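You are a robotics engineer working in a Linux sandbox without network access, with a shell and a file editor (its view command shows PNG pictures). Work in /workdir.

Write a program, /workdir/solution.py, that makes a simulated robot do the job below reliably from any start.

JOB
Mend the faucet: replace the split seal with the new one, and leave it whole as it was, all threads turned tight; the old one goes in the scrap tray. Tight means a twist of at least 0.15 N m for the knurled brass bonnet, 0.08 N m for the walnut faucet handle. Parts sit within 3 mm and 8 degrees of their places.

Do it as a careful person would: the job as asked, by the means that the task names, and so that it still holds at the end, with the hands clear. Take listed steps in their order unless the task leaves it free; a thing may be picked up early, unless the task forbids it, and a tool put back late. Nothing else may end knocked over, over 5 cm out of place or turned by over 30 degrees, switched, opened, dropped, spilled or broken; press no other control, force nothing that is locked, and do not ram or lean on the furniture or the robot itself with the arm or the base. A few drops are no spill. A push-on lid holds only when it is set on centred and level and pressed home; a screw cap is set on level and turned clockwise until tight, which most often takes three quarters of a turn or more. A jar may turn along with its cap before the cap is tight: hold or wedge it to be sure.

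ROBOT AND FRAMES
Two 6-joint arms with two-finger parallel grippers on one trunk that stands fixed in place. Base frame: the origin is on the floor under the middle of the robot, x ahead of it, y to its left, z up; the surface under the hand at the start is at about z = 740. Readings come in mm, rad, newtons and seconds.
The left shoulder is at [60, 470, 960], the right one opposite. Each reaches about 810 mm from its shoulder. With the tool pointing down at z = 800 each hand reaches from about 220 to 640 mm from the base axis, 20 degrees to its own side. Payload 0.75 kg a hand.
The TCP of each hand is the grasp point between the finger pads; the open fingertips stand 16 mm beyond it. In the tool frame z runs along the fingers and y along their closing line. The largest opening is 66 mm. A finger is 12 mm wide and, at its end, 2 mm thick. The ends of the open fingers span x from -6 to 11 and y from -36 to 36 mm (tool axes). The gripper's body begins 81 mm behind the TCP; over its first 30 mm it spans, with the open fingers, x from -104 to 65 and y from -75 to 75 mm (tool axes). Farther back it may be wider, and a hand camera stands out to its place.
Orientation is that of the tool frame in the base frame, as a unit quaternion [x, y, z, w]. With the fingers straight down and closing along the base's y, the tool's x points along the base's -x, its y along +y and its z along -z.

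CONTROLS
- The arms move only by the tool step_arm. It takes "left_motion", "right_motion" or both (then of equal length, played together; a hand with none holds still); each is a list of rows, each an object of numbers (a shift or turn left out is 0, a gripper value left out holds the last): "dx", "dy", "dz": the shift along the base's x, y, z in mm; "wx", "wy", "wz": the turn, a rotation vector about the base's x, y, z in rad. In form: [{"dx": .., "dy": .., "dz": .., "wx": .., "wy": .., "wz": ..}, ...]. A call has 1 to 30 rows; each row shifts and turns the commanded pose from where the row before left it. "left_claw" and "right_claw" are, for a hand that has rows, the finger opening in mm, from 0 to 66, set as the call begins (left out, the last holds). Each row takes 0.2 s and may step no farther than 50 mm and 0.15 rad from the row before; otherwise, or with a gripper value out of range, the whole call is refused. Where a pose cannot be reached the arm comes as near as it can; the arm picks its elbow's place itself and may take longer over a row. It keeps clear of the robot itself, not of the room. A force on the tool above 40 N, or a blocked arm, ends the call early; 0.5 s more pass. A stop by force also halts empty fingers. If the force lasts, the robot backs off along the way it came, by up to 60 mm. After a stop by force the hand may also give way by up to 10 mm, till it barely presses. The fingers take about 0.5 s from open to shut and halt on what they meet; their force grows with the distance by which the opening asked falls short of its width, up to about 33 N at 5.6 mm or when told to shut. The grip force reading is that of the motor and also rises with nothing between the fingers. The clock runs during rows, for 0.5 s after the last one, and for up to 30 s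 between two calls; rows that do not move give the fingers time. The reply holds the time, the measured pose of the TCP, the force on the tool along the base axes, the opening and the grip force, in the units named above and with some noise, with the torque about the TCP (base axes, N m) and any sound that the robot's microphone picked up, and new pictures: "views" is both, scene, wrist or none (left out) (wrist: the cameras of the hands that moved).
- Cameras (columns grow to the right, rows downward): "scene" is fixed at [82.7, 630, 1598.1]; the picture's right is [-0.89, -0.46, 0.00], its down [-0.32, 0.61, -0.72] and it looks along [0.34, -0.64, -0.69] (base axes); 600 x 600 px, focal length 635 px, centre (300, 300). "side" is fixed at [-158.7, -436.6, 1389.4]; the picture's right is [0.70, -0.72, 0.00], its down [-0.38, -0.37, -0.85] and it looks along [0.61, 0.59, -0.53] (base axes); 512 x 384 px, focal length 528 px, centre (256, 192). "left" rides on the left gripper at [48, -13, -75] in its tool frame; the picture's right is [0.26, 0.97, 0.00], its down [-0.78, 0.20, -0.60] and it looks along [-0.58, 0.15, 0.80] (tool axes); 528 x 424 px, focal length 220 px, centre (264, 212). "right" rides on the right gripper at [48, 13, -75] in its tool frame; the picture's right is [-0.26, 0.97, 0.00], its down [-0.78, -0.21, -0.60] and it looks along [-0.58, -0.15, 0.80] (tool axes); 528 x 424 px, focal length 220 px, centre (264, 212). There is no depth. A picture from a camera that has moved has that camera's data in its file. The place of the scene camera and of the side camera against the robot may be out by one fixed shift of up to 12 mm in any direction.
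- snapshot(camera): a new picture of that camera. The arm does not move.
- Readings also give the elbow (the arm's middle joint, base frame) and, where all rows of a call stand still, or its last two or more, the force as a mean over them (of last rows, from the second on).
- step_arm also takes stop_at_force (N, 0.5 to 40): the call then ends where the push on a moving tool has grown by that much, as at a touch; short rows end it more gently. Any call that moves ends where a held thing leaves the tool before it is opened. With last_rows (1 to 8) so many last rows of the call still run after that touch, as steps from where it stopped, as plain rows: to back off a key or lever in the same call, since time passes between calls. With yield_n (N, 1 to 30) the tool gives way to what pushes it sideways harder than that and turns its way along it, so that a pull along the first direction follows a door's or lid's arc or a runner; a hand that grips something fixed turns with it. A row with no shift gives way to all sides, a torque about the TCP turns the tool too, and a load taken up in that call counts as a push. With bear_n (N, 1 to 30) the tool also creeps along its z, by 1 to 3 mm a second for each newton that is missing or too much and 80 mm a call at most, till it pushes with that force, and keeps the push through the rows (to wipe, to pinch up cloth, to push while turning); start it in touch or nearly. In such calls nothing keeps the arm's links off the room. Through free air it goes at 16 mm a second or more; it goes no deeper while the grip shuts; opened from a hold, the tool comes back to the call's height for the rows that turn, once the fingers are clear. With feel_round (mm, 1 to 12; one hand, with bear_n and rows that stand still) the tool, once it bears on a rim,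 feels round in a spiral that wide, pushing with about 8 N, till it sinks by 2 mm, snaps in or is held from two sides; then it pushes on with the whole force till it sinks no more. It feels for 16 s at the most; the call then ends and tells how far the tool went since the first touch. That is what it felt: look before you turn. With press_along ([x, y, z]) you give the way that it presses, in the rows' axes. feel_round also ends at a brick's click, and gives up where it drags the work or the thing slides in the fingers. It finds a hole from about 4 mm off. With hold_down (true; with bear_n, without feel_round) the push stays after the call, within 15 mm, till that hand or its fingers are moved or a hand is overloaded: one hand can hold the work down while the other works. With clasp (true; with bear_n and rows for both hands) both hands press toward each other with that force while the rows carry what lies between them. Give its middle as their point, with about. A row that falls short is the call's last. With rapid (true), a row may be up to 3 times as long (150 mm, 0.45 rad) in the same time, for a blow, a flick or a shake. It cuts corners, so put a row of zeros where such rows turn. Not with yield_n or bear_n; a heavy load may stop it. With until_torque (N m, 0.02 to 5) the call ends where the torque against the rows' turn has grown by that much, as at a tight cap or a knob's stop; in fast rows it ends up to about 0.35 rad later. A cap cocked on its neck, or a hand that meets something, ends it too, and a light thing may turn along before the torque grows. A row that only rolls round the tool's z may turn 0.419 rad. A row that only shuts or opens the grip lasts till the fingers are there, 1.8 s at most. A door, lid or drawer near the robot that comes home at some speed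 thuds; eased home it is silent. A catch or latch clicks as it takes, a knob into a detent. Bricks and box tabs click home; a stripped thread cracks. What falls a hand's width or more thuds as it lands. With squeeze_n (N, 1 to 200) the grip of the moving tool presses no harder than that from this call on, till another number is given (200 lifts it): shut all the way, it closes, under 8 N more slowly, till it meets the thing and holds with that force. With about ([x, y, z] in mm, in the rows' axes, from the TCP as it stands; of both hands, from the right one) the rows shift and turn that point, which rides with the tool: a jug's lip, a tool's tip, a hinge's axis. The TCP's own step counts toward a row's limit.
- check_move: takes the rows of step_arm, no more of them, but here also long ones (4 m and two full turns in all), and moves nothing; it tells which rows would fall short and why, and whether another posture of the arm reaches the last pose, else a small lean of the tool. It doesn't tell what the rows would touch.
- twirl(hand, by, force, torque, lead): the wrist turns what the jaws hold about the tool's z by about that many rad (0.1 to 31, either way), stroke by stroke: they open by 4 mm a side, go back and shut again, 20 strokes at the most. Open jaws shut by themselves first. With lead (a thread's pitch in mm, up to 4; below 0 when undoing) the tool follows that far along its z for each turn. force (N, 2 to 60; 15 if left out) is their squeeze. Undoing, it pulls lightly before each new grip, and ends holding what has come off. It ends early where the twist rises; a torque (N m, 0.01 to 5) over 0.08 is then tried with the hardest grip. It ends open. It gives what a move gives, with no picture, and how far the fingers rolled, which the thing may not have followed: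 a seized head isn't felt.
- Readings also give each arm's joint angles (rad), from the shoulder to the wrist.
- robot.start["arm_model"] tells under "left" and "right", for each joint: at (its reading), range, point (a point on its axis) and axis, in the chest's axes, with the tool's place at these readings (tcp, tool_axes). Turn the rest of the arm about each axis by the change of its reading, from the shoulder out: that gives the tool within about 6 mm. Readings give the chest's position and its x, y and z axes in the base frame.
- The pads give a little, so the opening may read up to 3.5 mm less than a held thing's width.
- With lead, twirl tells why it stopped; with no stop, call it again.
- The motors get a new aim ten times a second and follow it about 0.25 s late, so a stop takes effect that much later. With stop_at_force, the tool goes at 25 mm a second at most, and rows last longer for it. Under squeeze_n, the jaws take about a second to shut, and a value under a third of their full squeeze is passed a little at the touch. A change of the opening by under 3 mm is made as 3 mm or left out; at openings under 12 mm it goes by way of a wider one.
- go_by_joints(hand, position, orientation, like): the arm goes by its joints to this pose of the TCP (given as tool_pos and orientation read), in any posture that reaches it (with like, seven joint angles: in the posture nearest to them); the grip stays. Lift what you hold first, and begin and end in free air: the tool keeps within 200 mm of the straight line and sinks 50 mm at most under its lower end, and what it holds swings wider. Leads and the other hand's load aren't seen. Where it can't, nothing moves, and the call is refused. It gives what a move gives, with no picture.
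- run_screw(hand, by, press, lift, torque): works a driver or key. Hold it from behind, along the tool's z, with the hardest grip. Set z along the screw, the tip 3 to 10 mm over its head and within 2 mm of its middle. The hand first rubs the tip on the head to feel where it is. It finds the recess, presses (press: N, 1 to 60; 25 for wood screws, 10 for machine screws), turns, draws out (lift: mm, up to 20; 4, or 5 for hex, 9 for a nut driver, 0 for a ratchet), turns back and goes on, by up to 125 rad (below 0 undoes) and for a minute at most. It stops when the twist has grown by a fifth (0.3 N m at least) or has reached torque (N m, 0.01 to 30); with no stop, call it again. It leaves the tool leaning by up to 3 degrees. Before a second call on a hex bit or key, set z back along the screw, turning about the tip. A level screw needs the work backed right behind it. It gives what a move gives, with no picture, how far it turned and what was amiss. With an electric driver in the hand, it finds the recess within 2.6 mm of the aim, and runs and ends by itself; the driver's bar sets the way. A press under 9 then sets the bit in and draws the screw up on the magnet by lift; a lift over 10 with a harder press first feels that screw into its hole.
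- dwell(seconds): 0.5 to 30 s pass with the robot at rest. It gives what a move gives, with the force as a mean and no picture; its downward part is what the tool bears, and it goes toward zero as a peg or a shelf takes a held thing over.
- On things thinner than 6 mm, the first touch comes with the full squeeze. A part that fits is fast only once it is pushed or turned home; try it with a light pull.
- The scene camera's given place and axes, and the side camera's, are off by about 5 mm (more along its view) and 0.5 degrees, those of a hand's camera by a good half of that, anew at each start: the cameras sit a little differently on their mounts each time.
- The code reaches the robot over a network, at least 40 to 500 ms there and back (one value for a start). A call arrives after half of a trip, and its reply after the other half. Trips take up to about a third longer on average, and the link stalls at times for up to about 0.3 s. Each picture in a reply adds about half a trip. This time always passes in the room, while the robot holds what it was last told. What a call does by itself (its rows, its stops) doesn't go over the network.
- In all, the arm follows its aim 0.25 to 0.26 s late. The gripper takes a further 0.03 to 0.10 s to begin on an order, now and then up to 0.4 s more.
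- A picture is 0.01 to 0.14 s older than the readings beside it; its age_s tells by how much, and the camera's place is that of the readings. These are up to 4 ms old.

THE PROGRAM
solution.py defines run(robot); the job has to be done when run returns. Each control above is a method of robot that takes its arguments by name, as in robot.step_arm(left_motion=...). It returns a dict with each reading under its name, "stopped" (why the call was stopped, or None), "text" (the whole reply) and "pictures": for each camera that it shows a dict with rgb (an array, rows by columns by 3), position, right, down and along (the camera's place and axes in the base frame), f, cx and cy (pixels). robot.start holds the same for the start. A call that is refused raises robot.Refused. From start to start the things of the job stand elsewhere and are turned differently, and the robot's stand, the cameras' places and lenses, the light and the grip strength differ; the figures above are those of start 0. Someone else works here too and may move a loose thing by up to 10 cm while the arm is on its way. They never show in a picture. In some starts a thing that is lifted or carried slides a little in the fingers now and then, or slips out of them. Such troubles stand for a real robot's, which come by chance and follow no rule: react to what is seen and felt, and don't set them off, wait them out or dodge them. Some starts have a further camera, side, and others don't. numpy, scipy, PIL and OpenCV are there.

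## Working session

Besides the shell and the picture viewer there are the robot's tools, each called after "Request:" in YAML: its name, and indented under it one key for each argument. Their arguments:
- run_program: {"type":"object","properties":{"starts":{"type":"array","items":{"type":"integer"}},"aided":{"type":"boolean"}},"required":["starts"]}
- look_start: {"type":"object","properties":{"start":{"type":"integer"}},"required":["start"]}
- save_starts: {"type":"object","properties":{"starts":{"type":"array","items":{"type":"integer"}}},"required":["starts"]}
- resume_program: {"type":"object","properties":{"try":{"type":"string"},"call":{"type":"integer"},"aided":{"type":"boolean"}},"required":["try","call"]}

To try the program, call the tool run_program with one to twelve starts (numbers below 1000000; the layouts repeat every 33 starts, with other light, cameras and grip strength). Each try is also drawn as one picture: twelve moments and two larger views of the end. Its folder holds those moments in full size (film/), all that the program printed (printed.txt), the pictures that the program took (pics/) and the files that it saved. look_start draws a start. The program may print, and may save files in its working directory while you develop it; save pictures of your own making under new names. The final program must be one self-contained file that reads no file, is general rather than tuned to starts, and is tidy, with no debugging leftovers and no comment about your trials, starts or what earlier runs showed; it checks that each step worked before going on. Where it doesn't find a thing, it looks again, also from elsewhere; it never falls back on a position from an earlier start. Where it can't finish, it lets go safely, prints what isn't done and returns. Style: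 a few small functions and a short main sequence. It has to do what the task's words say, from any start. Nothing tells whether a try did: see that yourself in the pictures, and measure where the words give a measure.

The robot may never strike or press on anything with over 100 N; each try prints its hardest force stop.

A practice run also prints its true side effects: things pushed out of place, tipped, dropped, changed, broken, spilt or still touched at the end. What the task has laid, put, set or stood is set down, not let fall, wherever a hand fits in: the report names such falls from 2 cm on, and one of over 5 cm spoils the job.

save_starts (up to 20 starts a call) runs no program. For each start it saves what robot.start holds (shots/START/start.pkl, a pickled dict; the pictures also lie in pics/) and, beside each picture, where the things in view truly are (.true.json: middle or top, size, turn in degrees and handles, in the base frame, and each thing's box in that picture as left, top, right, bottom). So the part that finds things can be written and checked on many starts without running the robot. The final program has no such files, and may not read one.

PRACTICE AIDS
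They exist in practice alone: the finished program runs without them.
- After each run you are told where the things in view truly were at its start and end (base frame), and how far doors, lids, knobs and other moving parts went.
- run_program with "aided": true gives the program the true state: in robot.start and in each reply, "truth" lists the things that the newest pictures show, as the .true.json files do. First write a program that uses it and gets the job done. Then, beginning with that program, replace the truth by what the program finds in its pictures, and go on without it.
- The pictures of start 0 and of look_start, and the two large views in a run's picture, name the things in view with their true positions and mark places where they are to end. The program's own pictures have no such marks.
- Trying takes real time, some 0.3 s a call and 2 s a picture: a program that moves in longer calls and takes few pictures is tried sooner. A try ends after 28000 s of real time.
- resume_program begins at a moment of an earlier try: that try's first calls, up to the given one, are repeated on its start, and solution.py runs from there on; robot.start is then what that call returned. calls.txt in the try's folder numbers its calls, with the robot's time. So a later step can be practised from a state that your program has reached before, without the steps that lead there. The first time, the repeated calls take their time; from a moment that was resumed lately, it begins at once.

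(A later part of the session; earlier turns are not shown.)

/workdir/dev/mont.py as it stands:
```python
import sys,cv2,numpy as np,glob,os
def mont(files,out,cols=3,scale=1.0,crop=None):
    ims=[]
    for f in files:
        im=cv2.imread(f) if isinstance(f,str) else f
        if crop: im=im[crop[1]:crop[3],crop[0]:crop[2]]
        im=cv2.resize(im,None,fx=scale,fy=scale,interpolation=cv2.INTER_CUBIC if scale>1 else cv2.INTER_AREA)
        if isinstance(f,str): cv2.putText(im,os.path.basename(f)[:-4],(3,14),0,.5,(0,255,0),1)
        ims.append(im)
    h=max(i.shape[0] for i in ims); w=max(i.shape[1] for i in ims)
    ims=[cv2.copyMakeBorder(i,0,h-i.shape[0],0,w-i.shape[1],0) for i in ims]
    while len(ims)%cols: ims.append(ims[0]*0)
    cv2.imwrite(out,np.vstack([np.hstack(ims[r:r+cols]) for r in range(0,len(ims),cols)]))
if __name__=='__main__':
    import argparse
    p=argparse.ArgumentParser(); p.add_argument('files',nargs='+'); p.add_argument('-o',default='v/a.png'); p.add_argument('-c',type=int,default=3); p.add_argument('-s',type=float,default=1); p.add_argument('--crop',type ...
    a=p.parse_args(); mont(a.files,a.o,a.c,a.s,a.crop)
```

```bash
cd /workdir && cat src/20_edges.py src/25_seeing.py src/40_faucet.py
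```

```text
# ---------------------------------------------------------------- pictures and edges

class View:
    """A picture of a hand's camera, with the joint angles at which it was taken."""

    def __init__(self, picture, q, width):
        self.rgb = picture["rgb"]
        self.focal, self.centre = picture["f"], np.array([picture["cx"], picture["cy"]]) - 0.5
        self.q, self.width, self.pose, self.marks = q, width, np.eye(4), None

    def project(self, points, pose=None):
        pose = self.pose if pose is None else pose
        seen = (points - pose[:3, 3]) @ pose[:3, :3]
        return self.centre + self.focal * seen[..., :2] / np.maximum(seen[..., 2:], 1.0)


def sample(image, pixels, outside=np.nan):
    flat = pixels.reshape(-1, pixels.shape[-2], 2).astype(np.float32)
    values = cv2.remap(np.float32(image), flat[..., 0], flat[..., 1], cv2.INTER_LINEAR, borderValue=[outside] * 4)
    return values.reshape(pixels.shape[:-1] + image.shape[2:])


def line(a, b, bright, count):
    """Edge samples from a to b: rows of (point, direction, way to the bright side)."""
    a, b = np.array(a, float), np.array(b, float)
    share = 0.05 + 0.9 * (np.arange(count)[:, None] + 0.5) / count
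    return np.stack(np.broadcast_arrays(a + share * (b - a), unit(b - a), np.array(bright, float)), 1)


def rim(centre, radius, count, outward=1):
    """Edge samples round a level circle."""
    c = circle(count)
    return np.stack([centre + radius * c, c[:, [1, 0, 2]] * [-1, 1, 0], outward * c], 1)


def find_edges(view, image, edges, reach, pose=None):
    """Search across each edge for the step in brightness. Gives its pixel, normal and height."""
    at = view.project(edges[:, 0], pose)
    along = unit(view.project(edges[:, 0] + 0.1 * edges[:, 1], pose) - at)
    normal = along[:, ::-1] * [1, -1]
    normal *= np.sign(((view.project(edges[:, 0] + 0.1 * edges[:, 2], pose) - at) * normal).sum(1))[:, None]
    steps = np.arange(-reach - 1.5, reach + 1.6, 0.25)
    across = at[:, None] + normal[:, None] * steps[:, None]
    profile = np.mean([sample(image, across + side * along[:, None]) for side in (-0.8, 0, 0.8)], 0)
    rise, steps = profile[:, 6:] - profile[:, :-6], steps[3:-3]
    rise[~np.isfinite(rise).all(1)] = 0
    best = (rise * np.exp(-0.5 * (steps / reach / 1.3) ** 2)).argmax(1)
    height = rise[np.arange(len(best)), best]
    weight = np.clip(rise - 0.5 * height[:, None], 0, None) * (np.abs(steps - steps[best, None]) < 1.6)
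    offset = (weight * steps).sum(1) / (weight.sum(1) + 1e-6)
    return at + normal * offset[:, None], normal, height


def mark(view, image, edges, reach, least, pose=None):
    """The edges that show in the picture, as (model points, pixels, normals)."""
    pixels, normals, heights = find_edges(view, image, edges, reach, pose)
    shown = heights > least
    return edges[shown, 0], pixels[shown], normals[shown]


def misfit(view, marks, pose):
    points, pixels, normals = marks
    return ((view.project(points, pose) - pixels) * normals).sum(1)


def robust_fit(residuals, spread, start=None, scale=0.3):
    """Least squares that shrugs off stray edges, with each unknown held near 0 by its spread."""
    spread = np.array(spread, float)

    def terms(x):
        r = residuals(x * spread)
        return np.r_[np.sign(r) * scale * np.sqrt(np.log1p((r / scale) ** 2)), x]
    first = np.zeros(len(spread)) if start is None else start / spread
    return least_squares(terms, first, max_nfev=30, xtol=1e-4, ftol=1e-5).x * spread


# ---------------------------------------------------------------- seeing the parts

WOOD = (5.1, 0.25, 0.4)


@functools.lru_cache(10)
def tones(view):
    """The picture as (lightness, red over green, green over blue), each measured against the table's wood."""
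    logs = np.log(cv2.GaussianBlur(np.float32(view.rgb), (0, 0), 0.7) + 12)
    image = logs @ np.float32([[1 / 3, 1, 0], [1 / 3, -1, 1], [1 / 3, 0, -1]])
    seen = image[::4, ::4].reshape(-1, 3)
    seen = seen[(np.abs(seen - WOOD) < (0.7, 0.2, 0.22)).all(1)]
    return image - np.float32(np.median(seen, 0) if len(seen) > 200 else WOOD)


def is_wood(t):
    return (np.abs(t[..., 0]) < 0.45) & (np.abs(t[..., 1] - 0.02) < 0.08) & (np.abs(t[..., 2]) < 0.12)


def likeness(view, colour):
    middle, spread = np.float32(colour)
    return np.exp(-0.5 * (((tones(view) - middle) / spread) ** 2).sum(-1) ** 2 / 2)


def outline(part, eye):
    """What shows of a part from the eye, in its own frame: points on edges, their directions, points on faces."""
    a = np.array([circle(part.sides) * radius + [0, 0, z] for radius, z in part.profile])
    b = np.roll(a, -1, 1)
    facing = ((eye - a[:-1]) * np.cross(b[1:] - a[:-1], a[1:] - b[:-1])).sum(-1) > 0
    creases, flanks = facing[1:] | facing[:-1], facing != np.roll(facing, 1, 1)
    ends = zip(np.r_[a[1:-1][creases], a[:-1][flanks]], np.r_[b[1:-1][creases], a[1:][flanks]])
    edges = np.concatenate([line(p, q, p, int(norm(q - p) / 3) + 1) for p, q in ends])
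    faces = (a[1:] + a[:-1] + b[1:] + b[:-1]) / 4
    return edges[:, 0], edges[:, 1], faces[1:-1][facing[1:-1]]


def fit_part(view, part, guess, spread, rounds=8):
    """Shift and turn a part about its gripped middle till its edges and colour match the picture.

    The spread says how far it may be from the guess, along and about the guess's axes.
    Gives a score from 0 to 1 and the part's frame.
    """
    image, like = tones(view) * np.float32([1, 1.5, 1.5]), likeness(view, part.colour)
    slopes = [cv2.Sobel(image, -1, *order, scale=1 / 8) for order in ((1, 0), (0, 1))]
    pivot, spread, random = np.array([0, 0, part.level]), np.array(spread, float), np.random.default_rng(0)
    best, T = np.zeros(6), guess
    for size in 1.2 * 0.6 ** np.arange(rounds):
        points, ways, faces = outline(part, carry(inverse(T), view.pose[:3, 3]))
        trials = np.r_[[best], best + size * random.standard_normal((int(300 + 1500 * size), 6))]
        turns = guess[:3, :3] @ Rotation.from_euler("XYZ", (trials * spread)[:, 3:]).as_matrix()
        feet = carry(guess, pivot + (trials * spread)[:, :3]) - turns @ pivot
        at, ahead, inside = [view.project(p @ turns.transpose(0, 2, 1) + feet[:, None]) for p in (points, points + ways, faces)]
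        along = unit(ahead - at)
        step = norm(sample(slopes[0], at, 0) * along[..., 1:] - sample(slopes[1], at, 0) * along[..., :1], axis=-1)
        scores = (step / (step + 0.07)).mean(1) * np.sqrt(sample(like, inside, 0).mean(1))
        i = (scores * (1 - 0.01 * (trials ** 2 * (spread > 0)).sum(1))).argmax()
        best, T = trials[i], frame(turns[i], feet[i])
    return scores[i], T


# ---------------------------------------------------------------- finding the faucet, calibrating the arms

# Rods (from, to, radius) that cover the faucet: body, spout, bonnet, handle and the upright.
FAUCET_RODS = [((45, 0, 78), (-28, 0, 78), 17), ((-25, 0, 75), (-48, 0, 30), 9), ((0, 0, 80), (0, 0, 122), 18),
               ((0, 0, 120), (0, 0, 200), 17), ((54, -12, 0), (54, -12, 90), 14), ((54, 12, 0), (54, 12, 90), 14)]


def behind_faucet(eye, points):
    rays = unit(points - eye)
    balls = np.concatenate([np.linspace([*a, radius], [*b, radius], 8) for a, b, radius in FAUCET_RODS])
    ways = balls[:, :3] - eye
    return ((ways ** 2).sum(1) - (rays @ ways.T) ** 2 < balls[:, 3] ** 2).any(-1)


def finger_edges(width):
    """The outline of both fingers near their tips, in the tool's frame."""
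    edges = []
    for s in (-1, 1):
        y = s * (width / 2 + 0.07)
        edges += [line([7.0, y, TIP], [0.2, y, TIP], [0, -s / 2, 1], 8),
                  line([-2.02, y + s * 0.18, 14], [-9.54, y + s * 2.21, -8], [-1, -s, 0], 16),
                  line([9.08, y + s * 3.13, 13], [13.38, y + s * 12.14, -8], [1, 0, 1], 16)]
    return np.concatenate(edges)


def plate_edges(eye):
    """The edges of the faucet's dark foot plate, its label and its bolts that show from this place."""
    edges = []

    def side(a, b, outward, count, top):
        z = 2.2 if np.dot(eye[:2] - a, outward) > 0 else top
        edges.append(line([*a, z], [*b, z], [*outward, 0], count))
    side((-50, -45), (-50, 45), (-1, 0), 30, 6.9)
    for s in (-1, 1):
        side((60, s * 24), (60, s * 45), (1, 0), 7, 6.9)
        side((-50, s * 45), (-16, s * 45), (0, s), 13, 6.9)
        side((16, s * 45), (60, s * 45), (0, s), 13, 6.9)
        side((-12, s * 67.1), (12, s * 67.1), (0, s), 8, 3.5)
        side((s * 12.2, 49), (s * 12.2, 67), (s, 0), 6, 3.5)
        side((s * 12.2, -49), (s * 12.2, -67), (s, 0), 6, 3.5)
        edges += [line([-47.5, s * 35.4, 8.8], [-30.6, s * 35.4, 8.8], [0, -s, 0], 6),
                  line([-39.05 + s * 8.43, -35.4, 8.8], [-39.05 + s * 8.43, 35.4, 8.8], [-s, 0, 0], 24),
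                  rim([0, s * 56.95, 6.5], 4.4, 10, -1)]
    edges = np.concatenate(edges)
    return edges[~behind_faucet(eye, edges[:, 0])]


def match_plate(view, low, high, angles):
    """Search a part of the table for the foot plate. Gives the score and the plate's frame."""
    places = grid(np.arange(low[0] - 80, high[0] + 81, 2), np.arange(low[1] - 80, high[1] + 81, 2), [6])[:, :, 0]
    image = sample(view.rgb, view.project(places), 130.0)
    around = grid(np.arange(-80, 81, 2), np.arange(-80, 81, 2), [0])[:, :, 0]
    best = (0.0, np.eye(4))
    for angle in angles:
        x, y, _ = np.moveaxis(around @ turn([0, 0, angle]), -1, 0)
        plate, margin = [(abs(x - 5) < 55 + m) & (abs(y) < 45 + m) | (abs(x) < 12 + m) & (abs(y) < 67 + m) for m in (0, 10)]
        pattern = np.where(plate[..., None], (75, 85, 90), (230, 180, 115)).astype(np.float32)
        pattern[(abs(x + 39) < 8) & (abs(y) < 35) | (np.hypot(x, abs(y) - 57) < 4.5)] = 255
        mask = margin & (x < 45) & ((abs(y) > 16) | (x < -52))
        score = cv2.matchTemplate(image, pattern, cv2.TM_CCOEFF_NORMED, mask=mask.astype(np.float32))
        score[~(np.abs(score) <= 1)] = 0
        i, j = np.unravel_index(score.argmax(), score.shape)
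        if score[i, j] > best[0]:
            best = (score[i, j], frame(turn([0, 0, angle]), places[i + 40, j + 40] * [1, 1, 0]))
    return best


def fit_plate(view, pose, reaches=(5, 3, 2, 2)):
    """Fit the camera's pose to the plate's edges and note them in the view. Gives the pose, or None."""
    red = np.float32(view.rgb[..., 0])
    for reach in reaches:
        marks = mark(view, red, plate_edges(pose[:3, 3]), reach, 35, pose)
        if len(marks[0]) < 80:
            return None
        step = robust_fit(lambda x: misfit(view, marks, shifted(x) @ pose), [10] * 3 + [0.1] * 3, scale=0.12 * reach)
        pose = shifted(step) @ pose
    agreed = np.abs(misfit(view, marks, pose)) < 0.5
    note('plate', agreed.sum(), len(agreed)) #D
    if agreed.sum() < 80 or agreed.mean() < 0.75:
        return None
    view.marks = tuple(m[agreed] for m in marks)
    return pose


def fit_fingers(arm, views):
    """The fingers stay put in the pictures, so the brightest of these shows their outline."""
    view = arm.finger_view = copy.copy(views[0])
    red = np.max([v.rgb[..., 0] for v in views], 0)
    errors = arm.errors.copy()

    def mount(shift):
        errors[11:14] = shift
        return arm.camera_mount(errors)
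    shift = np.zeros(3)
    for reach in (16, 10, 6, 4, 2, 2):
        view.marks = mark(view, red, finger_edges(view.width), reach, 35, mount(shift))
        shift = robust_fit(lambda x: misfit(view, view.marks, mount(x)), ERROR_SPREAD[11:14], shift, 0.15 * reach)
    agreed = np.abs(misfit(view, view.marks, mount(shift))) < 1
    note('fingers', shift, agreed.sum()) #D
    if agreed.sum() < 50:
        raise Trouble("the fingers do not show in the %s camera" % arm.hand)


def fit_errors(arm, scale=0.3):
    """Find the reading errors that explain all pictures of the plate and of the fingers."""
    def residuals(e):
        mount = arm.camera_mount(e)
        misfits = [misfit(v, v.marks, arm.tool(v.q, e) @ mount) for v in arm.plate_views]
        if arm.finger_view:
            misfits += [misfit(arm.finger_view, arm.finger_view.marks, mount)] * 2
        return np.concatenate(misfits) + e[17]
    for s in (10.0, scale):
        arm.errors = robust_fit(residuals, ERROR_SPREAD, arm.errors, s)
    note('errors', len(arm.plate_views), 'med', np.median(np.abs(residuals(arm.errors))), arm.errors[:3], arm.errors[3:11] * 57.3, arm.errors[11:14], arm.errors[14:17] * 57.3) #D


def learn_from(arm, view):
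    """Add a picture to the arm's calibration, if it shows the plate."""
    pose = fit_plate(view, view.pose) if len(arm.plate_views) > 3 else None
    if pose is None:
        plate = match_plate(view, (-40, -40), (40, 40), np.radians([-8, -4, 0, 4, 8]))[1]
        pose = fit_plate(view, inverse(plate) @ view.pose)
    if pose is not None:
        arm.plate_views.append(view)
        fit_errors(arm)
        view.pose = arm.tool(view.q) @ arm.camera_mount()
    return pose is not None


def find_faucet(left, right):
    """Look round with the left hand till the plate shows, and put both arms into the faucet's frame."""
    lookouts = [(280, 170, 304, 0.3, 0), (300, 60, 304, 0.8, 0.1), (300, 280, 304, 0.3, 0), (250, 120, 314, -0.4, 0)]
    for angles in (range(-12, 13, 4), range(0, 360, 6)):
        for pose in lookouts:
            left.move(pose)
            view = left.look()
            score, plate = match_plate(view, (230, -150), (620, 380), np.radians(angles))
            note('match', score, plate[:2, 3]) #D
            if score > 0.45 and fit_plate(view, inverse(plate) @ view.pose) is not None:
                for arm in (left, right):
                    arm.base = inverse(plate) @ arm.base
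                left.plate_views.append(view)
                fit_errors(left)
                return view
    raise Trouble("the faucet is nowhere to be seen")


def calibrate(arm):
    """Look at the plate from several poses. Gives the pictures."""
    out = unit(np.r_[-arm.shoulder()[:2], 0])
    across = np.array([-out[1], out[0], 0])
    least = max(0, norm(arm.shoulder()[:2]) - 600)
    views = []
    for back, aside, height, yaw, tilt in [(90, 0, 254, -0.9, 0), (70, -50, 254, 0.9, 0), (100, 60, 254, 1.8, 0),
                                           (90, 50, 244, 0, 0.3), (150, 50, 154, -0.3, 0), (150, -50, 154, 0.3, 0),
                                           (120, 0, 244, 0, -0.15)]:
        pose = np.r_[across * aside * arm.side - out * (back + least), yaw * arm.side, tilt] + [0, 0, height, 0, 0]
        if arm.reaches(pose):
            arm.move(pose)
            views.append(arm.look())
            learn_from(arm, views[-1])
    if len(arm.plate_views) < 3:
        raise Trouble("the %s camera sees too little of the faucet" % arm.hand)
    fit_fingers(arm, views)
    fit_errors(arm)
    for view in views:
        view.pose = arm.tool(view.q) @ arm.camera_mount()
    return views
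```

```bash
cd /workdir && cat src/50_table.py; cat dev/core.py dev/mock.py dev/sub.py; ls runs | tail -30
```

```text
# ---------------------------------------------------------------- the table

CELL = 4.0
CELLS = grid(np.arange(-330, 261, CELL), np.arange(-520, 441, CELL), [0])[:, :, 0]
PLATE = (abs(CELLS[..., 0] - 5) < 62) & (abs(CELLS[..., 1]) < 52) | (abs(CELLS[..., 0]) < 19) & (abs(CELLS[..., 1]) < 74)
TRAY_HALF, TRAY_FLOOR, TRAY_RIM = np.array([60, 45]), 4.0, 26.0
DECK_FRONT, DECK_TOP = 116.0, 95.0  # the robot's own stand, before its shoulders and over the table
SURE = 0.24  # the least score of a fit that is believed
# Boxes (low corner, high corner, widens with the opening) that cover a hand, in the tool's frame.
HAND_BOXES = [((-7, -4, -5), (12, 4, TIP), 1), ((-18, -18, -50), (27, 18, -5), 1), ((-18, -38, -81), (20, 38, -50), 1),
              ((-28, -75, -112), (24, 75, -81), 0), ((-42, -40, -230), (42, 40, -112), 0),
              ((-105, -25, -135), (-28, 25, -88), 0), ((20, -28, -92), (62, 28, -62), 0)]


def hand_points(width):
    points = []
    for low, high, widens in HAND_BOXES:
        spread = np.array([0, widens * width / 2, 0])
        sides = [np.linspace(a, b, int((b - a) / 13) + 2) for a, b in zip(low - spread, high + spread)]
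        points.append(grid(*sides).reshape(-1, 3))
    return np.concatenate(points)


def rod_points(a, b, radius):
    way = unit(np.subtract(b, a))
    first = unit(np.cross(way, [0.1, 1, 0.1]))
    ring = circle(10) @ np.array([first, np.cross(way, first), way]) * radius
    return (np.linspace(a, b, int(norm(np.subtract(b, a)) / 7) + 2)[:, None] + ring).reshape(-1, 3)


def near(place, radius):
    return norm(CELLS[..., :2] - place[:2], axis=-1) < radius


def from_above(view, image, height):
    """The picture laid onto the cells of the table, at a height over them."""
    return sample(image, view.project(CELLS + [0, 0, height]), 0)


def mean_round(cells, outer, inner=-1):
    distance = norm(grid(*[np.arange(-9, 10) * CELL] * 2), axis=-1)
    ring = ((distance <= outer) & (distance > inner)).astype(np.float32)
    return cv2.filter2D(cells, -1, ring / ring.sum())


def traces(view, part):
    """How much each cell looks as if the part stood on it."""
    like, around = likeness(view, part.colour), (part.radius + 17, part.radius + 8)
    low, high = [from_above(view, like, share * part.height) for share in (0.4, 0.9)]
    wood = mean_round(from_above(view, is_wood(tones(view)), 0.4 * part.height), *around)
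    inside = np.minimum(mean_round(low, part.radius - 1), mean_round(high, part.radius - 1))
    shown = ~behind_faucet(view.pose[:3, 3], CELLS + [0, 0, 0.9 * part.height])
    return inside * (1 - mean_round(high, *around)) * (0.3 + 0.7 * wood) * shown


def find_tray(views):
    """The frame of the tray's floor, or None."""
    blue, wood = np.sum([[from_above(v, image, 18) for image in (likeness(v, BLUE), is_wood(tones(v)))] for v in views], 0)
    blue = (blue - 0.5 * wood) / np.maximum(blue + wood, 1)
    around, best = grid(*[np.arange(-20, 21) * CELL] * 2, [0])[:, :, 0], (0.6, None)
    for angle in np.radians(range(0, 180, 6)):
        beyond = (np.abs(around @ turn([0, 0, angle]))[..., :2] - TRAY_HALF).max(-1)
        shape = (beyond < 0) - 0.5 * ((beyond > 2) & (beyond < 12))
        score = cv2.filter2D(blue, -1, (shape / (beyond < 0).sum()).astype(np.float32))
        if score.max() > best[0]:
            best = (score.max(), frame(turn([0, 0, angle]), CELLS.reshape(-1, 3)[score.argmax()] + [0, 0, TRAY_FLOOR]))
    note('tray', best[0], best[1] is not None and best[1][:2, 3], 'truly', true_at('scrap tray')) #D
    return best[1]


class Table:
    """What is known of the table: bare wood, the tray, the loose parts, and the parts on the stem with their heights."""

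    def __init__(self, views, shoulder):
        self.deck = CELLS[..., 0] < shoulder[0] + DECK_FRONT
        self.votes, self.places, self.tray = np.zeros(PLATE.shape), {}, find_tray(views)
        self.stem = {part: part.seat for part in (OLD_SEAL, RING, BONNET, HANDLE)}
        self.add(views)
        pale = ndimage.binary_closing(self.votes < 0, np.ones((7, 7))) & ~self.tray_cells(16)
        self.leaflet = ndimage.binary_opening(pale & (CELLS[..., 0] > 66) & (CELLS[..., 1] > -240), np.ones((10, 10)))

    def add(self, views):
        """Each picture votes for the cells that show wood, and against those that show something pale."""
        for view in views:
            wood = is_wood(tones(view))
            self.votes += from_above(view, np.where(wood, 1, -1.0 * (tones(view)[..., 0] > -0.2)), 0)
        return views

    def bare(self):
        return ndimage.binary_opening(self.votes > 0.5, np.ones((3, 3))) & ~PLATE & ~self.leaflet & ~self.deck

    def tray_cells(self, margin):
        if self.tray is None:
            return np.zeros(PLATE.shape, bool)
        return (np.abs(carry(inverse(self.tray), CELLS)[..., :2]) < TRAY_HALF + margin).all(-1)

    def find(self, views, part):
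        """Look for a loose part in these pictures, first where it was, and note its place. Gives that, or None."""
        maps = [traces(view, part) for view in views]
        total = np.sum(maps, 0) * (ndimage.binary_dilation(self.bare(), iterations=6) & ~PLATE & ~self.leaflet | self.tray_cells(0))
        guesses = [self.places.pop(part)] if part in self.places else []
        for _ in range(3):
            if total.max() > 0.08:
                guesses.append(CELLS.reshape(-1, 3)[total.argmax()])
                total[near(guesses[-1], 25)] = 0
        for guess in guesses:
            cells = near(guess, 8)
            floor = TRAY_FLOOR if self.tray_cells(-8)[cells].any() else 0
            view = views[np.argmax([m[cells].sum() for m in maps])]
            score, T = fit_part(view, part, frame(np.eye(3), [*guess[:2], floor]), part.spread(4))
            note('find', part.name, 'guess', guess[:2], 'score', score, T[:3, 3], 'truly', true_at(part)) #D
            if score > SURE:
                self.places[part] = T[:3, 3]
                return T[:3, 3]
        return None

    def obstacles(self, but=None):
        """Points on all that a hand must not meet. What is not wood is taken as low, but the leaflet slopes up."""
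        covered = ~self.bare() & ~PLATE & ~self.tray_cells(16)
        for place in self.places.values():
            covered &= ~near(place, 22)
        covered = ndimage.binary_opening(covered, np.ones((2, 2)))
        heights = np.where(self.leaflet, np.minimum(np.cumsum(self.leaflet, 0) * CELL * 2.8, 270), 30)
        heights[self.deck] = DECK_TOP
        points = [np.c_[CELLS[covered][:, :2], heights[covered]], CELLS[PLATE] + [0, 0, 6]]
        points += [CELLS[self.tray_cells(2) & ~self.tray_cells(-6)] + [0, 0, z] for z in (TRAY_RIM / 2, TRAY_RIM)]
        points += [rod_points(*rod) for rod in FAUCET_RODS[:2] + FAUCET_RODS[4:] + [((0, 0, 80), (0, 0, STEM_TOP), 11)]]
        standing = [(part, np.array([0, 0, z])) for part, z in self.stem.items()] + list(self.places.items())
        points += [rod_points(at, at + [0, 0, part.height], part.radius) for part, at in standing if part is not but]
        return cKDTree(np.concatenate(points))


def plan(arm, place, tilts, point_at, width, obstacles):
    """The easiest pose that brings the tool's point_at(tilt) to a place from above, or None."""
    best, hand = (np.inf, None), hand_points(width)
    beyond = np.r_[8 * unit(place[:2] - arm.shoulder()[:2]), 0, 0, 0]
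    for tilt in tilts:
        for yaw in sorted(np.linspace(-2.8, 2.8, 17), key=abs):
            cost = 25 * abs(tilt) + 2 * abs(yaw)
            if cost >= best[0]:
                break
            poses = [np.r_[place, yaw, tilt] + rise * UP for rise in (0, 50)]
            points = np.concatenate([carry(arm.frame_of(pose, point_at(tilt)), hand) for pose in poses])
            gap = min(obstacles.query(points, distance_upper_bound=25)[0].min(), 25)
            cost += 1.5 * (25 - gap)
            if gap > 6 and cost < best[0] and all(arm.reaches(pose + beyond, point_at(tilt)) for pose in poses):
                best = (cost, poses[0])
    return best[1]


def free_spot(table, part, users):
    """A bare spot near the faucet where each of the users (arm, tilts) can set the part down or take it."""
    gap = ndimage.distance_transform_edt(table.bare() & ~table.tray_cells(4)) * CELL
    cost = 0.25 * norm(CELLS, axis=-1) + 1.5 * np.maximum(60 - gap, 0) + np.maximum(CELLS[..., 0], 0)
    cost[(gap < 24) | near(np.zeros(2), 105)] = np.inf
    for place in table.places.values():
        away = norm(CELLS - place, axis=-1)
        cost += np.maximum(95 - away, 0) + np.where(away < 42, np.inf, 0)
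    for arm, _ in users:
        reach = norm(CELLS[..., :2] - arm.shoulder()[:2], axis=-1)
        cost += np.maximum(reach - (500 if users[0][0] is users[-1][0] else 570), 0) + np.maximum(340 - reach, 0)
    obstacles = table.obstacles()
    for _ in range(16):
        spot = CELLS.reshape(-1, 3)[cost.argmin()]
        if np.isfinite(cost.min()) and all(
                plan(arm, spot, tilts, part.point, part.opening, obstacles) is not None for arm, tilts in users):
            return spot
        cost[near(spot, 22)] = np.inf
    raise Trouble("there is no room on the table for the " + part.name)
import glob,pickle,sys,json
sys.path.insert(0,'/workdir/dev')
for _f in sorted(glob.glob('/workdir/src/*.py')): exec(compile(open(_f).read(),_f,'exec'))
from mont import mont
np.set_printoptions(precision=2,suppress=True,linewidth=200)
def truth(i):
    th={}
    for f in glob.glob(f'/workdir/shots/{i%33}/pics/*.true.json'):
        for t in json.load(open(f))['things']: th[t['name']]=t
    return th
def campose(p): return frame(squared_up([p['right'],p['down'],p['along']]),p['position'])
def toolpose(r,h): return frame(Rotation.from_quat(r[h+'_orientation']).as_matrix(),r[h+'_tool_pos'])
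def show(view,pts=(),s=3,c=None,size=(520,400),gamma=1,pose=None,px=()):
    im=cv2.resize((255*(view.rgb[...,::-1]/255)**gamma).astype('u1'),None,fx=s,fy=s,interpolation=cv2.INTER_CUBIC)
    uv=view.project(np.array(pts).reshape(-1,3),pose)
    for a in uv: cv2.circle(im,tuple(map(int,np.clip((a+.5)*s,-9999,9999))),1,(0,255,0),-1)
    for a in px: cv2.circle(im,tuple(map(int,(a+.5)*s)),1,(255,0,255),-1)
    c=uv.mean(0) if c is None else np.array(c)
    return cv2.getRectSubPix(im,size,tuple(map(float,c*s)))
def note(*a): pass
def tag(*a): pass
def true_at(*a): pass
def keep(*a): pass
def load(run):
    out=[]
    for i,d in enumerate(pickle.load(open(f'/workdir/runs/{run}/views.pkl','rb'))):
        v=View(dict(rgb=d['rgb'],f=220.4,cx=264.,cy=212.),d['q'],d['width']); v.__dict__.update({k:d[k] for k in d if k!='rgb'}); v.i=i; out.append(v)
    return out
def drawfit(v,part,T,txt='',s=3,size=(260,260)):
    p,_,f=outline(part,carry(inverse(T),v.pose[:3,3])); im=show(v,carry(T,p),s=s,size=size,gamma=.7)
    for k,l in enumerate(txt.split('\n')): cv2.putText(im,l,(3,13+14*k),0,.42,(255,0,0),1)
    return im
NAMES={HANDLE:'walnut faucet handle',BONNET:'knurled brass bonnet',RING:'white friction ring',OLD_SEAL:'split seal',NEW_SEAL:'new seal'}
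"""Kinematic dry run of the logic: no physics, no vision."""
import core,time,traceback
from core import *
LOG=[]
core.tag=lambda t: LOG.append(t)
def note(*a):
    if a[0] in('TROUBLE',): LOG.append('!!'+str(a[1]))
    if len(sys.argv)==2 and a[0] in('move','TROUBLE'): print(a[:3], traceback.format_exc()[-700:] if a[0]=='TROUBLE' else '')
    if a[0]=='stance': LOG.append('%.2f'%a[1])
core.note=note
class R:
    class Refused(Exception): pass
    def __init__(s,i): s.start=pickle.load(open(f'/workdir/shots/{i}/start.pkl','rb'))
def play(s,aims,**o):
    s.aim=aims[-1]; s.q=s.goal; s.stopped=None; W['rows']+=len(aims)+3; W['calls']+=1
    c=o.get(s.hand+'_claw')
    if c is not None: s.width=c or (30 if W['opening']>45 else 18); W['opening']=c
    s.twist=0
    if 'until_torque' in o: s.stopped='t'; W['t']=1
    elif W.get('t'): s.twist=-1; W['t']=0
    p=s.pose()
    if W.get('job') and W['job'].table:
        for q in aims:
            pts=carry(s.tool(q),hand_points(38)); 
            if pts[:,2].min()<-14: LOG.append('LOW')
Arm.play=play
def jump(s,p): s.q=s.goal=s.aim=s.joints(p,s.point); s.unsure=False; assert s.q is not None
Arm.jump=jump
class V:
    def __init__(s,a): s.q=a.q
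Arm.look=lambda s:V(s)
def find_faucet(l,r):
    for a in(l,r): a.base=frame(np.eye(3),-W['F0'])
core.find_faucet=find_faucet
core.learn_from=lambda a,v:a.plate_views.append(v)
def ff(a,v): a.finger_view=1
core.fit_fingers=ff; core.fit_errors=lambda a:None
V.pose=None
def rect(t,m=0): return (np.abs((CELLS-(np.array(t['centre'])-W['F0']))@turn([0,0,np.radians(t['yaw'])]))[...,:2]<np.array(t['size'][:2])/2+m).all(-1)
def tray(v): t=W['th']['scrap tray']; return frame(turn([0,0,np.radians(t['yaw'])]),[*(np.array(t['centre'])-W['F0'])[:2],4])
core.find_tray=tray
def add(s,views):
    if not s.votes.any():
        th=W['th']; B=CELLS+W['F0']; s.votes[:]=1
        things=[t for t in th.values() if 'centre' in t]
        s.votes[(B[...,0]<min(230,th['new seal']['centre'][0]-30))|(B[...,1]<min(th['scrap tray']['centre'][1]-85,th['new seal']['centre'][1]-30,-180))]=0
        s.votes[rect(th['scrap tray'],4)]=0
        if 'peg board' in th: s.votes[rect(th['peg board'],4)]=-1
        s.votes[(CELLS[...,0]>max(110,th['new seal']['centre'][0]-W['F0'][0]+70))&(abs(CELLS[...,1]-40)<210)&~rect(th['scrap tray'],40)]=-1
    return views
Table.add=add
def find(s,views,part):
    if part not in s.places: s.places[part]=(np.array(W['th']['new seal']['centre'])-W['F0'])*[1,1,0]
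    return s.places[part]
Table.find=find
core.check_hold=lambda a,v:False
core.on_stem=lambda v,p:p.seat
core.from_above=lambda v,im,h:np.ones(PLATE.shape)*im
core.is_wood=lambda t:float(not LOG[-1].startswith('discard')); core.tones=lambda v:0; core.likeness=lambda v,c:1
_J=Job.__init__
def init(s,r): _J(s,r); W['job']=s
Job.__init__=init
core.print=lambda *a:None
for i in map(int,sys.argv[1:]) if sys.argv[1:] else range(33):
    th=truth(i); th.setdefault('scrap tray',dict(centre=th['scrap']['top'],size=[120,90],yaw=th['scrap']['yaw'])); W=dict(th=th,F0=np.array([*th[NAMES[HANDLE]]['centre'][:2],740]),rows=0,calls=0,opening=0); LOG.clear(); t0=time.time()
    try: run(R(i))
    except Exception: LOG.append(traceback.format_exc()[-300:])
    short=[l for l in LOG if l[:2] in('!!','0.','se','su','LO') and l not in('set handle','set bonnet','set friction ring') or '\n' in l]
    print(i,W['F0'][:2],W['calls'],'%.0fs'%(time.time()-t0),' | '.join(short[1:]))
def sub(p,*pairs):
    s=open(p).read()
    for a,b in pairs:
        assert a in s,(p,a); s=s.replace(a,b)
    open(p,'w').write(s)
004_start0
005_start0
006_start0
007_start0
008_start0
009_start1
009_start13
009_start21
009_start24
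009_start25
009_start3
009_start30
009_start6
010_start24
011_start24
012_start24
012_start3
013_start3
014_start24
014_start3
015_start3
016_start24
017_start0
017_start12
017_start14
017_start16
017_start23
017_start4
017_start6
017_start7
```

```bash
cd /workdir && cut -c1-200 runs/017_start6/notes.txt | grep -v '^[0-9]* \(view\|plate\|errors\)' | sed -n 1,400p | grep -n '##\|TROUBLE\|on stem\|STOP\|SHIFT\|SOUND\|MOVED\|WIGGLE' | cut -c1-210
```

```text
1:0 ## survey t=0
14:18 ## take handle t=26
18:21 on stem handle [48.2 48.1 37.9] [ -1.6   0.4 125.6] truly [  0.   0. 126.]
53:54 ## set handle t=134
68:63 ## take bonnet t=147
72:66 on stem bonnet [52.1 53.3 49.4 44.5] [ 2.  -1.5 93.1] truly [ 0.  0. 90.]
119:111 ## set bonnet t=278
134:120 ## take friction ring t=291
138:123 on stem friction ring [51.9 53.5 51.1 43.  41.2] [ -0.6   0.2 112.7] truly [  0.   0. 109.]
152:136 WIGGLE
158:140 ## set friction ring t=323
173:149 ## take split seal t=338
177:152 on stem split seal [51.7 50.1 48.5 34.6 35.4 34.5] [-0.4 -0.6 99.7] truly [  0.   0. 100.]
182:156 WIGGLE
184:157 TROUBLE the split seal sticks on the stem truly [  0.   0. 100.]
187:159 ## take split seal t=359
191:162 on stem split seal [49.5 49.1 40.4 36.2 34.1 35.8] [ 0.3 -0.3 99. ] truly [  0.   0. 100.]
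212:181 ## set split seal t=390
228:193 ## survey t=416
237:207 ## pick split seal t=439
242:210 TROUBLE the split seal is not where it was truly [ -91. -105.    0.]
245:212 ## pick split seal t=449
258:222 ## discard t=467
268:226 SHIFTED
269:226 TROUBLE the split seal has turned in the fingers truly [  10. -149.   33.] tilt 7
270:226 ## discard t=476
286:235 ## pick new seal t=487
297:243 ## set new seal t=502
313:253 ## pick new seal t=523
326:263 ## put new seal t=541
342:275 WIGGLE
346:278 WIGGLE
349:280 WIGGLE
356:286 ## on new seal t=581
357:287 on stem new seal [55.2 57.1 54.  39.1 38.8 34.1] [ -0.3  -0.6 102.6] truly [  0.   0. 100.]
358:287 TROUBLE the new seal does not sit at its place truly [  0.   0. 100.]
361:289 ## take new seal t=584
365:292 on stem new seal [56.  57.3 53.2 36.9 37.6 35.1] [ -0.1  -0.6 102.5] truly [  0.   0. 100.]
375:301 WIGGLE
385:309 ## put new seal t=612
396:316 WIGGLE
399:318 WIGGLE
```

```bash
cd /workdir && cut -c1-200 runs/017_start16/notes.txt | grep -n '##\|TROUBLE\|on stem\|STOP\|SHIFT\|SOUND\|MOVED\|WIGGLE' | cut -c1-210
```

```text
1:0 ## survey t=0
39:18 ## take handle t=31
46:21 on stem handle [52.3 43.2 39.6] [ -2.8   0.8 125.5] truly [  0.   0. 126.]
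83:55 ## set handle t=150
89:57 SHIFTED
102:64 ## take bonnet t=165
109:67 on stem bonnet [54.5 54.9 52.1 43.9] [ 2.1 -0.4 92.9] truly [ 0.  0. 90.]
151:106 ## set bonnet t=289
169:115 ## take friction ring t=306
176:118 on stem friction ring [58.3 58.8 46.9 46.  42.1] [ -0.5   0.3 111.1] truly [  0.   0. 109.]
186:126 WIGGLE
191:130 WIGGLE
194:132 WIGGLE
198:135 WIGGLE
204:138 ## set friction ring t=355
222:147 ## take split seal t=370
229:150 on stem split seal [55.5 56.2 53.2 39.2 32.5 33. ] [ -0.3  -0.  101.2] truly [  0.   1. 100.]
239:158 WIGGLE
247:165 WIGGLE
256:171 ## set split seal t=418
275:181 ## survey t=441
304:195 ## pick split seal t=467
318:203 ## discard t=483
330:207 SHIFTED
331:207 TROUBLE the split seal has turned in the fingers truly [ -23. -212.   30.] tilt 7
332:207 ## discard t=493
352:217 ## pick new seal t=516
369:228 ## set new seal t=540
387:238 ## pick new seal t=561
405:251 ## put new seal t=590
431:269 ## on new seal t=620
433:270 on stem new seal [63.5 63.6 60.6 44.9 37.  32.4] [ -0.2  -0.2 102.7] truly [  0.   0. 100.]
434:270 TROUBLE the new seal does not sit at its place truly [  0.   0. 100.]
437:272 ## take new seal t=625
444:275 on stem new seal [64.8 61.5 60.5 43.1 37.  33. ] [-0.3  0.3 97.4] truly [  0.   0. 100.]
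453:282 WIGGLE
455:283 TROUBLE the new seal sticks on the stem truly [  0.   0. 100.]
458:285 ## take new seal t=650
465:288 on stem new seal [62.8 62.6 60.1 40.9 33.7 32.9] [-0.2 -0.5 99.5] truly [  0.   0. 100.]
475:296 WIGGLE
489:307 ## put new seal t=688
506:316 WIGGLE
516:325 ## on new seal t=718
518:326 on stem new seal [65.4 67.9 60.3 42.  34.8 33.7] [ -0.4  -0.  100.8] truly [ -1.   0. 100.]
519:326 ## pick friction ring t=718
534:335 ## put friction ring t=735
550:343 WIGGLE
559:349 TROUBLE the friction ring does not go down the stem truly [  1.   0. 151.] tilt 2
560:349 ## put friction ring t=759
577:358 WIGGLE
581:361 WIGGLE
586:365 WIGGLE
590:368 ## on friction ring t=796
592:369 on stem friction ring [58.8 58.2 47.  44.1 43.6] [ -0.2  -0.3 107.8] truly [  0.   0. 109.]
593:369 ## pick bonnet t=796
609:379 ## put bonnet t=816
631:393 ## screw bonnet t=845
656:418 STOP stopped in row 11 (left hand): the torque grew by the amount asked; the commanded pose is now the measured one [ 0.2 -0.  87.8  0.4 -0. ] 30.40 | time_s: 954.0 left_tool_pos: [422.6, 110.9, 8
669:430 STOP stopped in row 3 (left hand): the torque grew by the amount asked; the commanded pose is now the measured one [-1.1 -0.9 86.3  1.6  0. ] 30.40 | time_s: 973.1 left_tool_pos: [423.3, 113.5, 85
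682:442 STOP stopped in row 3 (left hand): the torque grew by the amount asked; the commanded pose is now the measured one [-2.  -1.6 86.   1.5 -0. ] 30.40 | time_s: 991.0 left_tool_pos: [424.3, 114.2, 86
695:454 STOP stopped in row 4 (left hand): the torque grew by the amount asked; the commanded pose is now the measured one [-1.1 -0.5 86.   1.4 -0. ] 30.40 | time_s: 1008.8 left_tool_pos: [428.3, 116.4, 8
703:461 STOP stopped in row 1 (left hand): the held thing left the tool; the commanded pose is now the measured one [12.3  1.3 90.2  1.   0. ] 0.00 | time_s: 1017.6 left_tool_pos: [442.2, 115.7, 872.7] le
704:461 TROUBLE the left arm was stopped (stopped in row 1 (left hand): the held thing left the tool; the commanded pose is now the measured one) truly [ 0.  0. 90.]
707:463 ## take bonnet t=1020
715:468 on stem bonnet [55.3 56.  53.9 46.5] [ 1.6 -0.8 92.8] truly [ 0.  0. 90.]
719:472 STOP stopped in row 18 (left hand): the held thing left the tool; the commanded pose is now the measured one [-21.5  11.7  93.8   0.4  -0.1] 0.00 | time_s: 1041.2 left_tool_pos: [400.1, 122.6, 854
720:472 TROUBLE the left arm was stopped (stopped in row 18 (left hand): the held thing left the tool; the commanded pose is now the measured one) truly [ 0.  0. 90.]
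723:474 ## take bonnet t=1044
731:479 on stem bonnet [55.3 56.1 53.1 43.8] [ 2.1 -0.7 92.6] truly [ 0.  0. 90.]
735:483 STOP stopped in row 14 (left hand): the force on the tool passed its limit at 59 N (the readings are from after the stop); the commanded pose is now the measured one [-10.3  18.8  93.4  -0.3  -0.1
736:483 TROUBLE the left arm was stopped (stopped in row 14 (left hand): the force on the tool passed its limit at 59 N (the readings are from after the stop); the commanded pose is now the measured one) 
739:485 ## take bonnet t=1066
747:490 on stem bonnet [54.4 55.6 52.9 44.8] [ 1.9 -1.  93.1] truly [ 0.  0. 90.]
751:494 STOP stopped in row 14 (left hand): the force on the tool passed its limit at 58 N (the readings are from after the stop); the commanded pose is now the measured one [-10.4  15.9  93.   -0.2  -0.1
752:494 TROUBLE the left arm was stopped (stopped in row 14 (left hand): the force on the tool passed its limit at 58 N (the readings are from after the stop); the commanded pose is now the measured one) 
755:496 ## take bonnet t=1089
763:501 on stem bonnet [55.6 56.1 53.5 43.8] [ 1.8 -0.7 92.3] truly [ 0.  0. 90.]
815:552 WIGGLE
818:554 WIGGLE
820:555 TROUBLE the bonnet sticks on the stem truly [ -1.   0. 111.] tilt 1
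823:557 ## take bonnet t=1290
830:560 on stem bonnet [56.3 57.7 56.3 53.7] [ 2.1 -0.9 96.1] truly [ 0.  0. 95.]
834:564 STOP stopped in row 14 (left hand): the force on the tool passed its limit at 68 N (the readings are from after the stop); the commanded pose is now the measured one [-11.5  17.7  95.8  -0.2  -0.1
835:564 TROUBLE the left arm was stopped (stopped in row 14 (left hand): the force on the tool passed its limit at 68 N (the readings are from after the stop); the commanded pose is now the measured one) 
849:566 ## end t=1308
```

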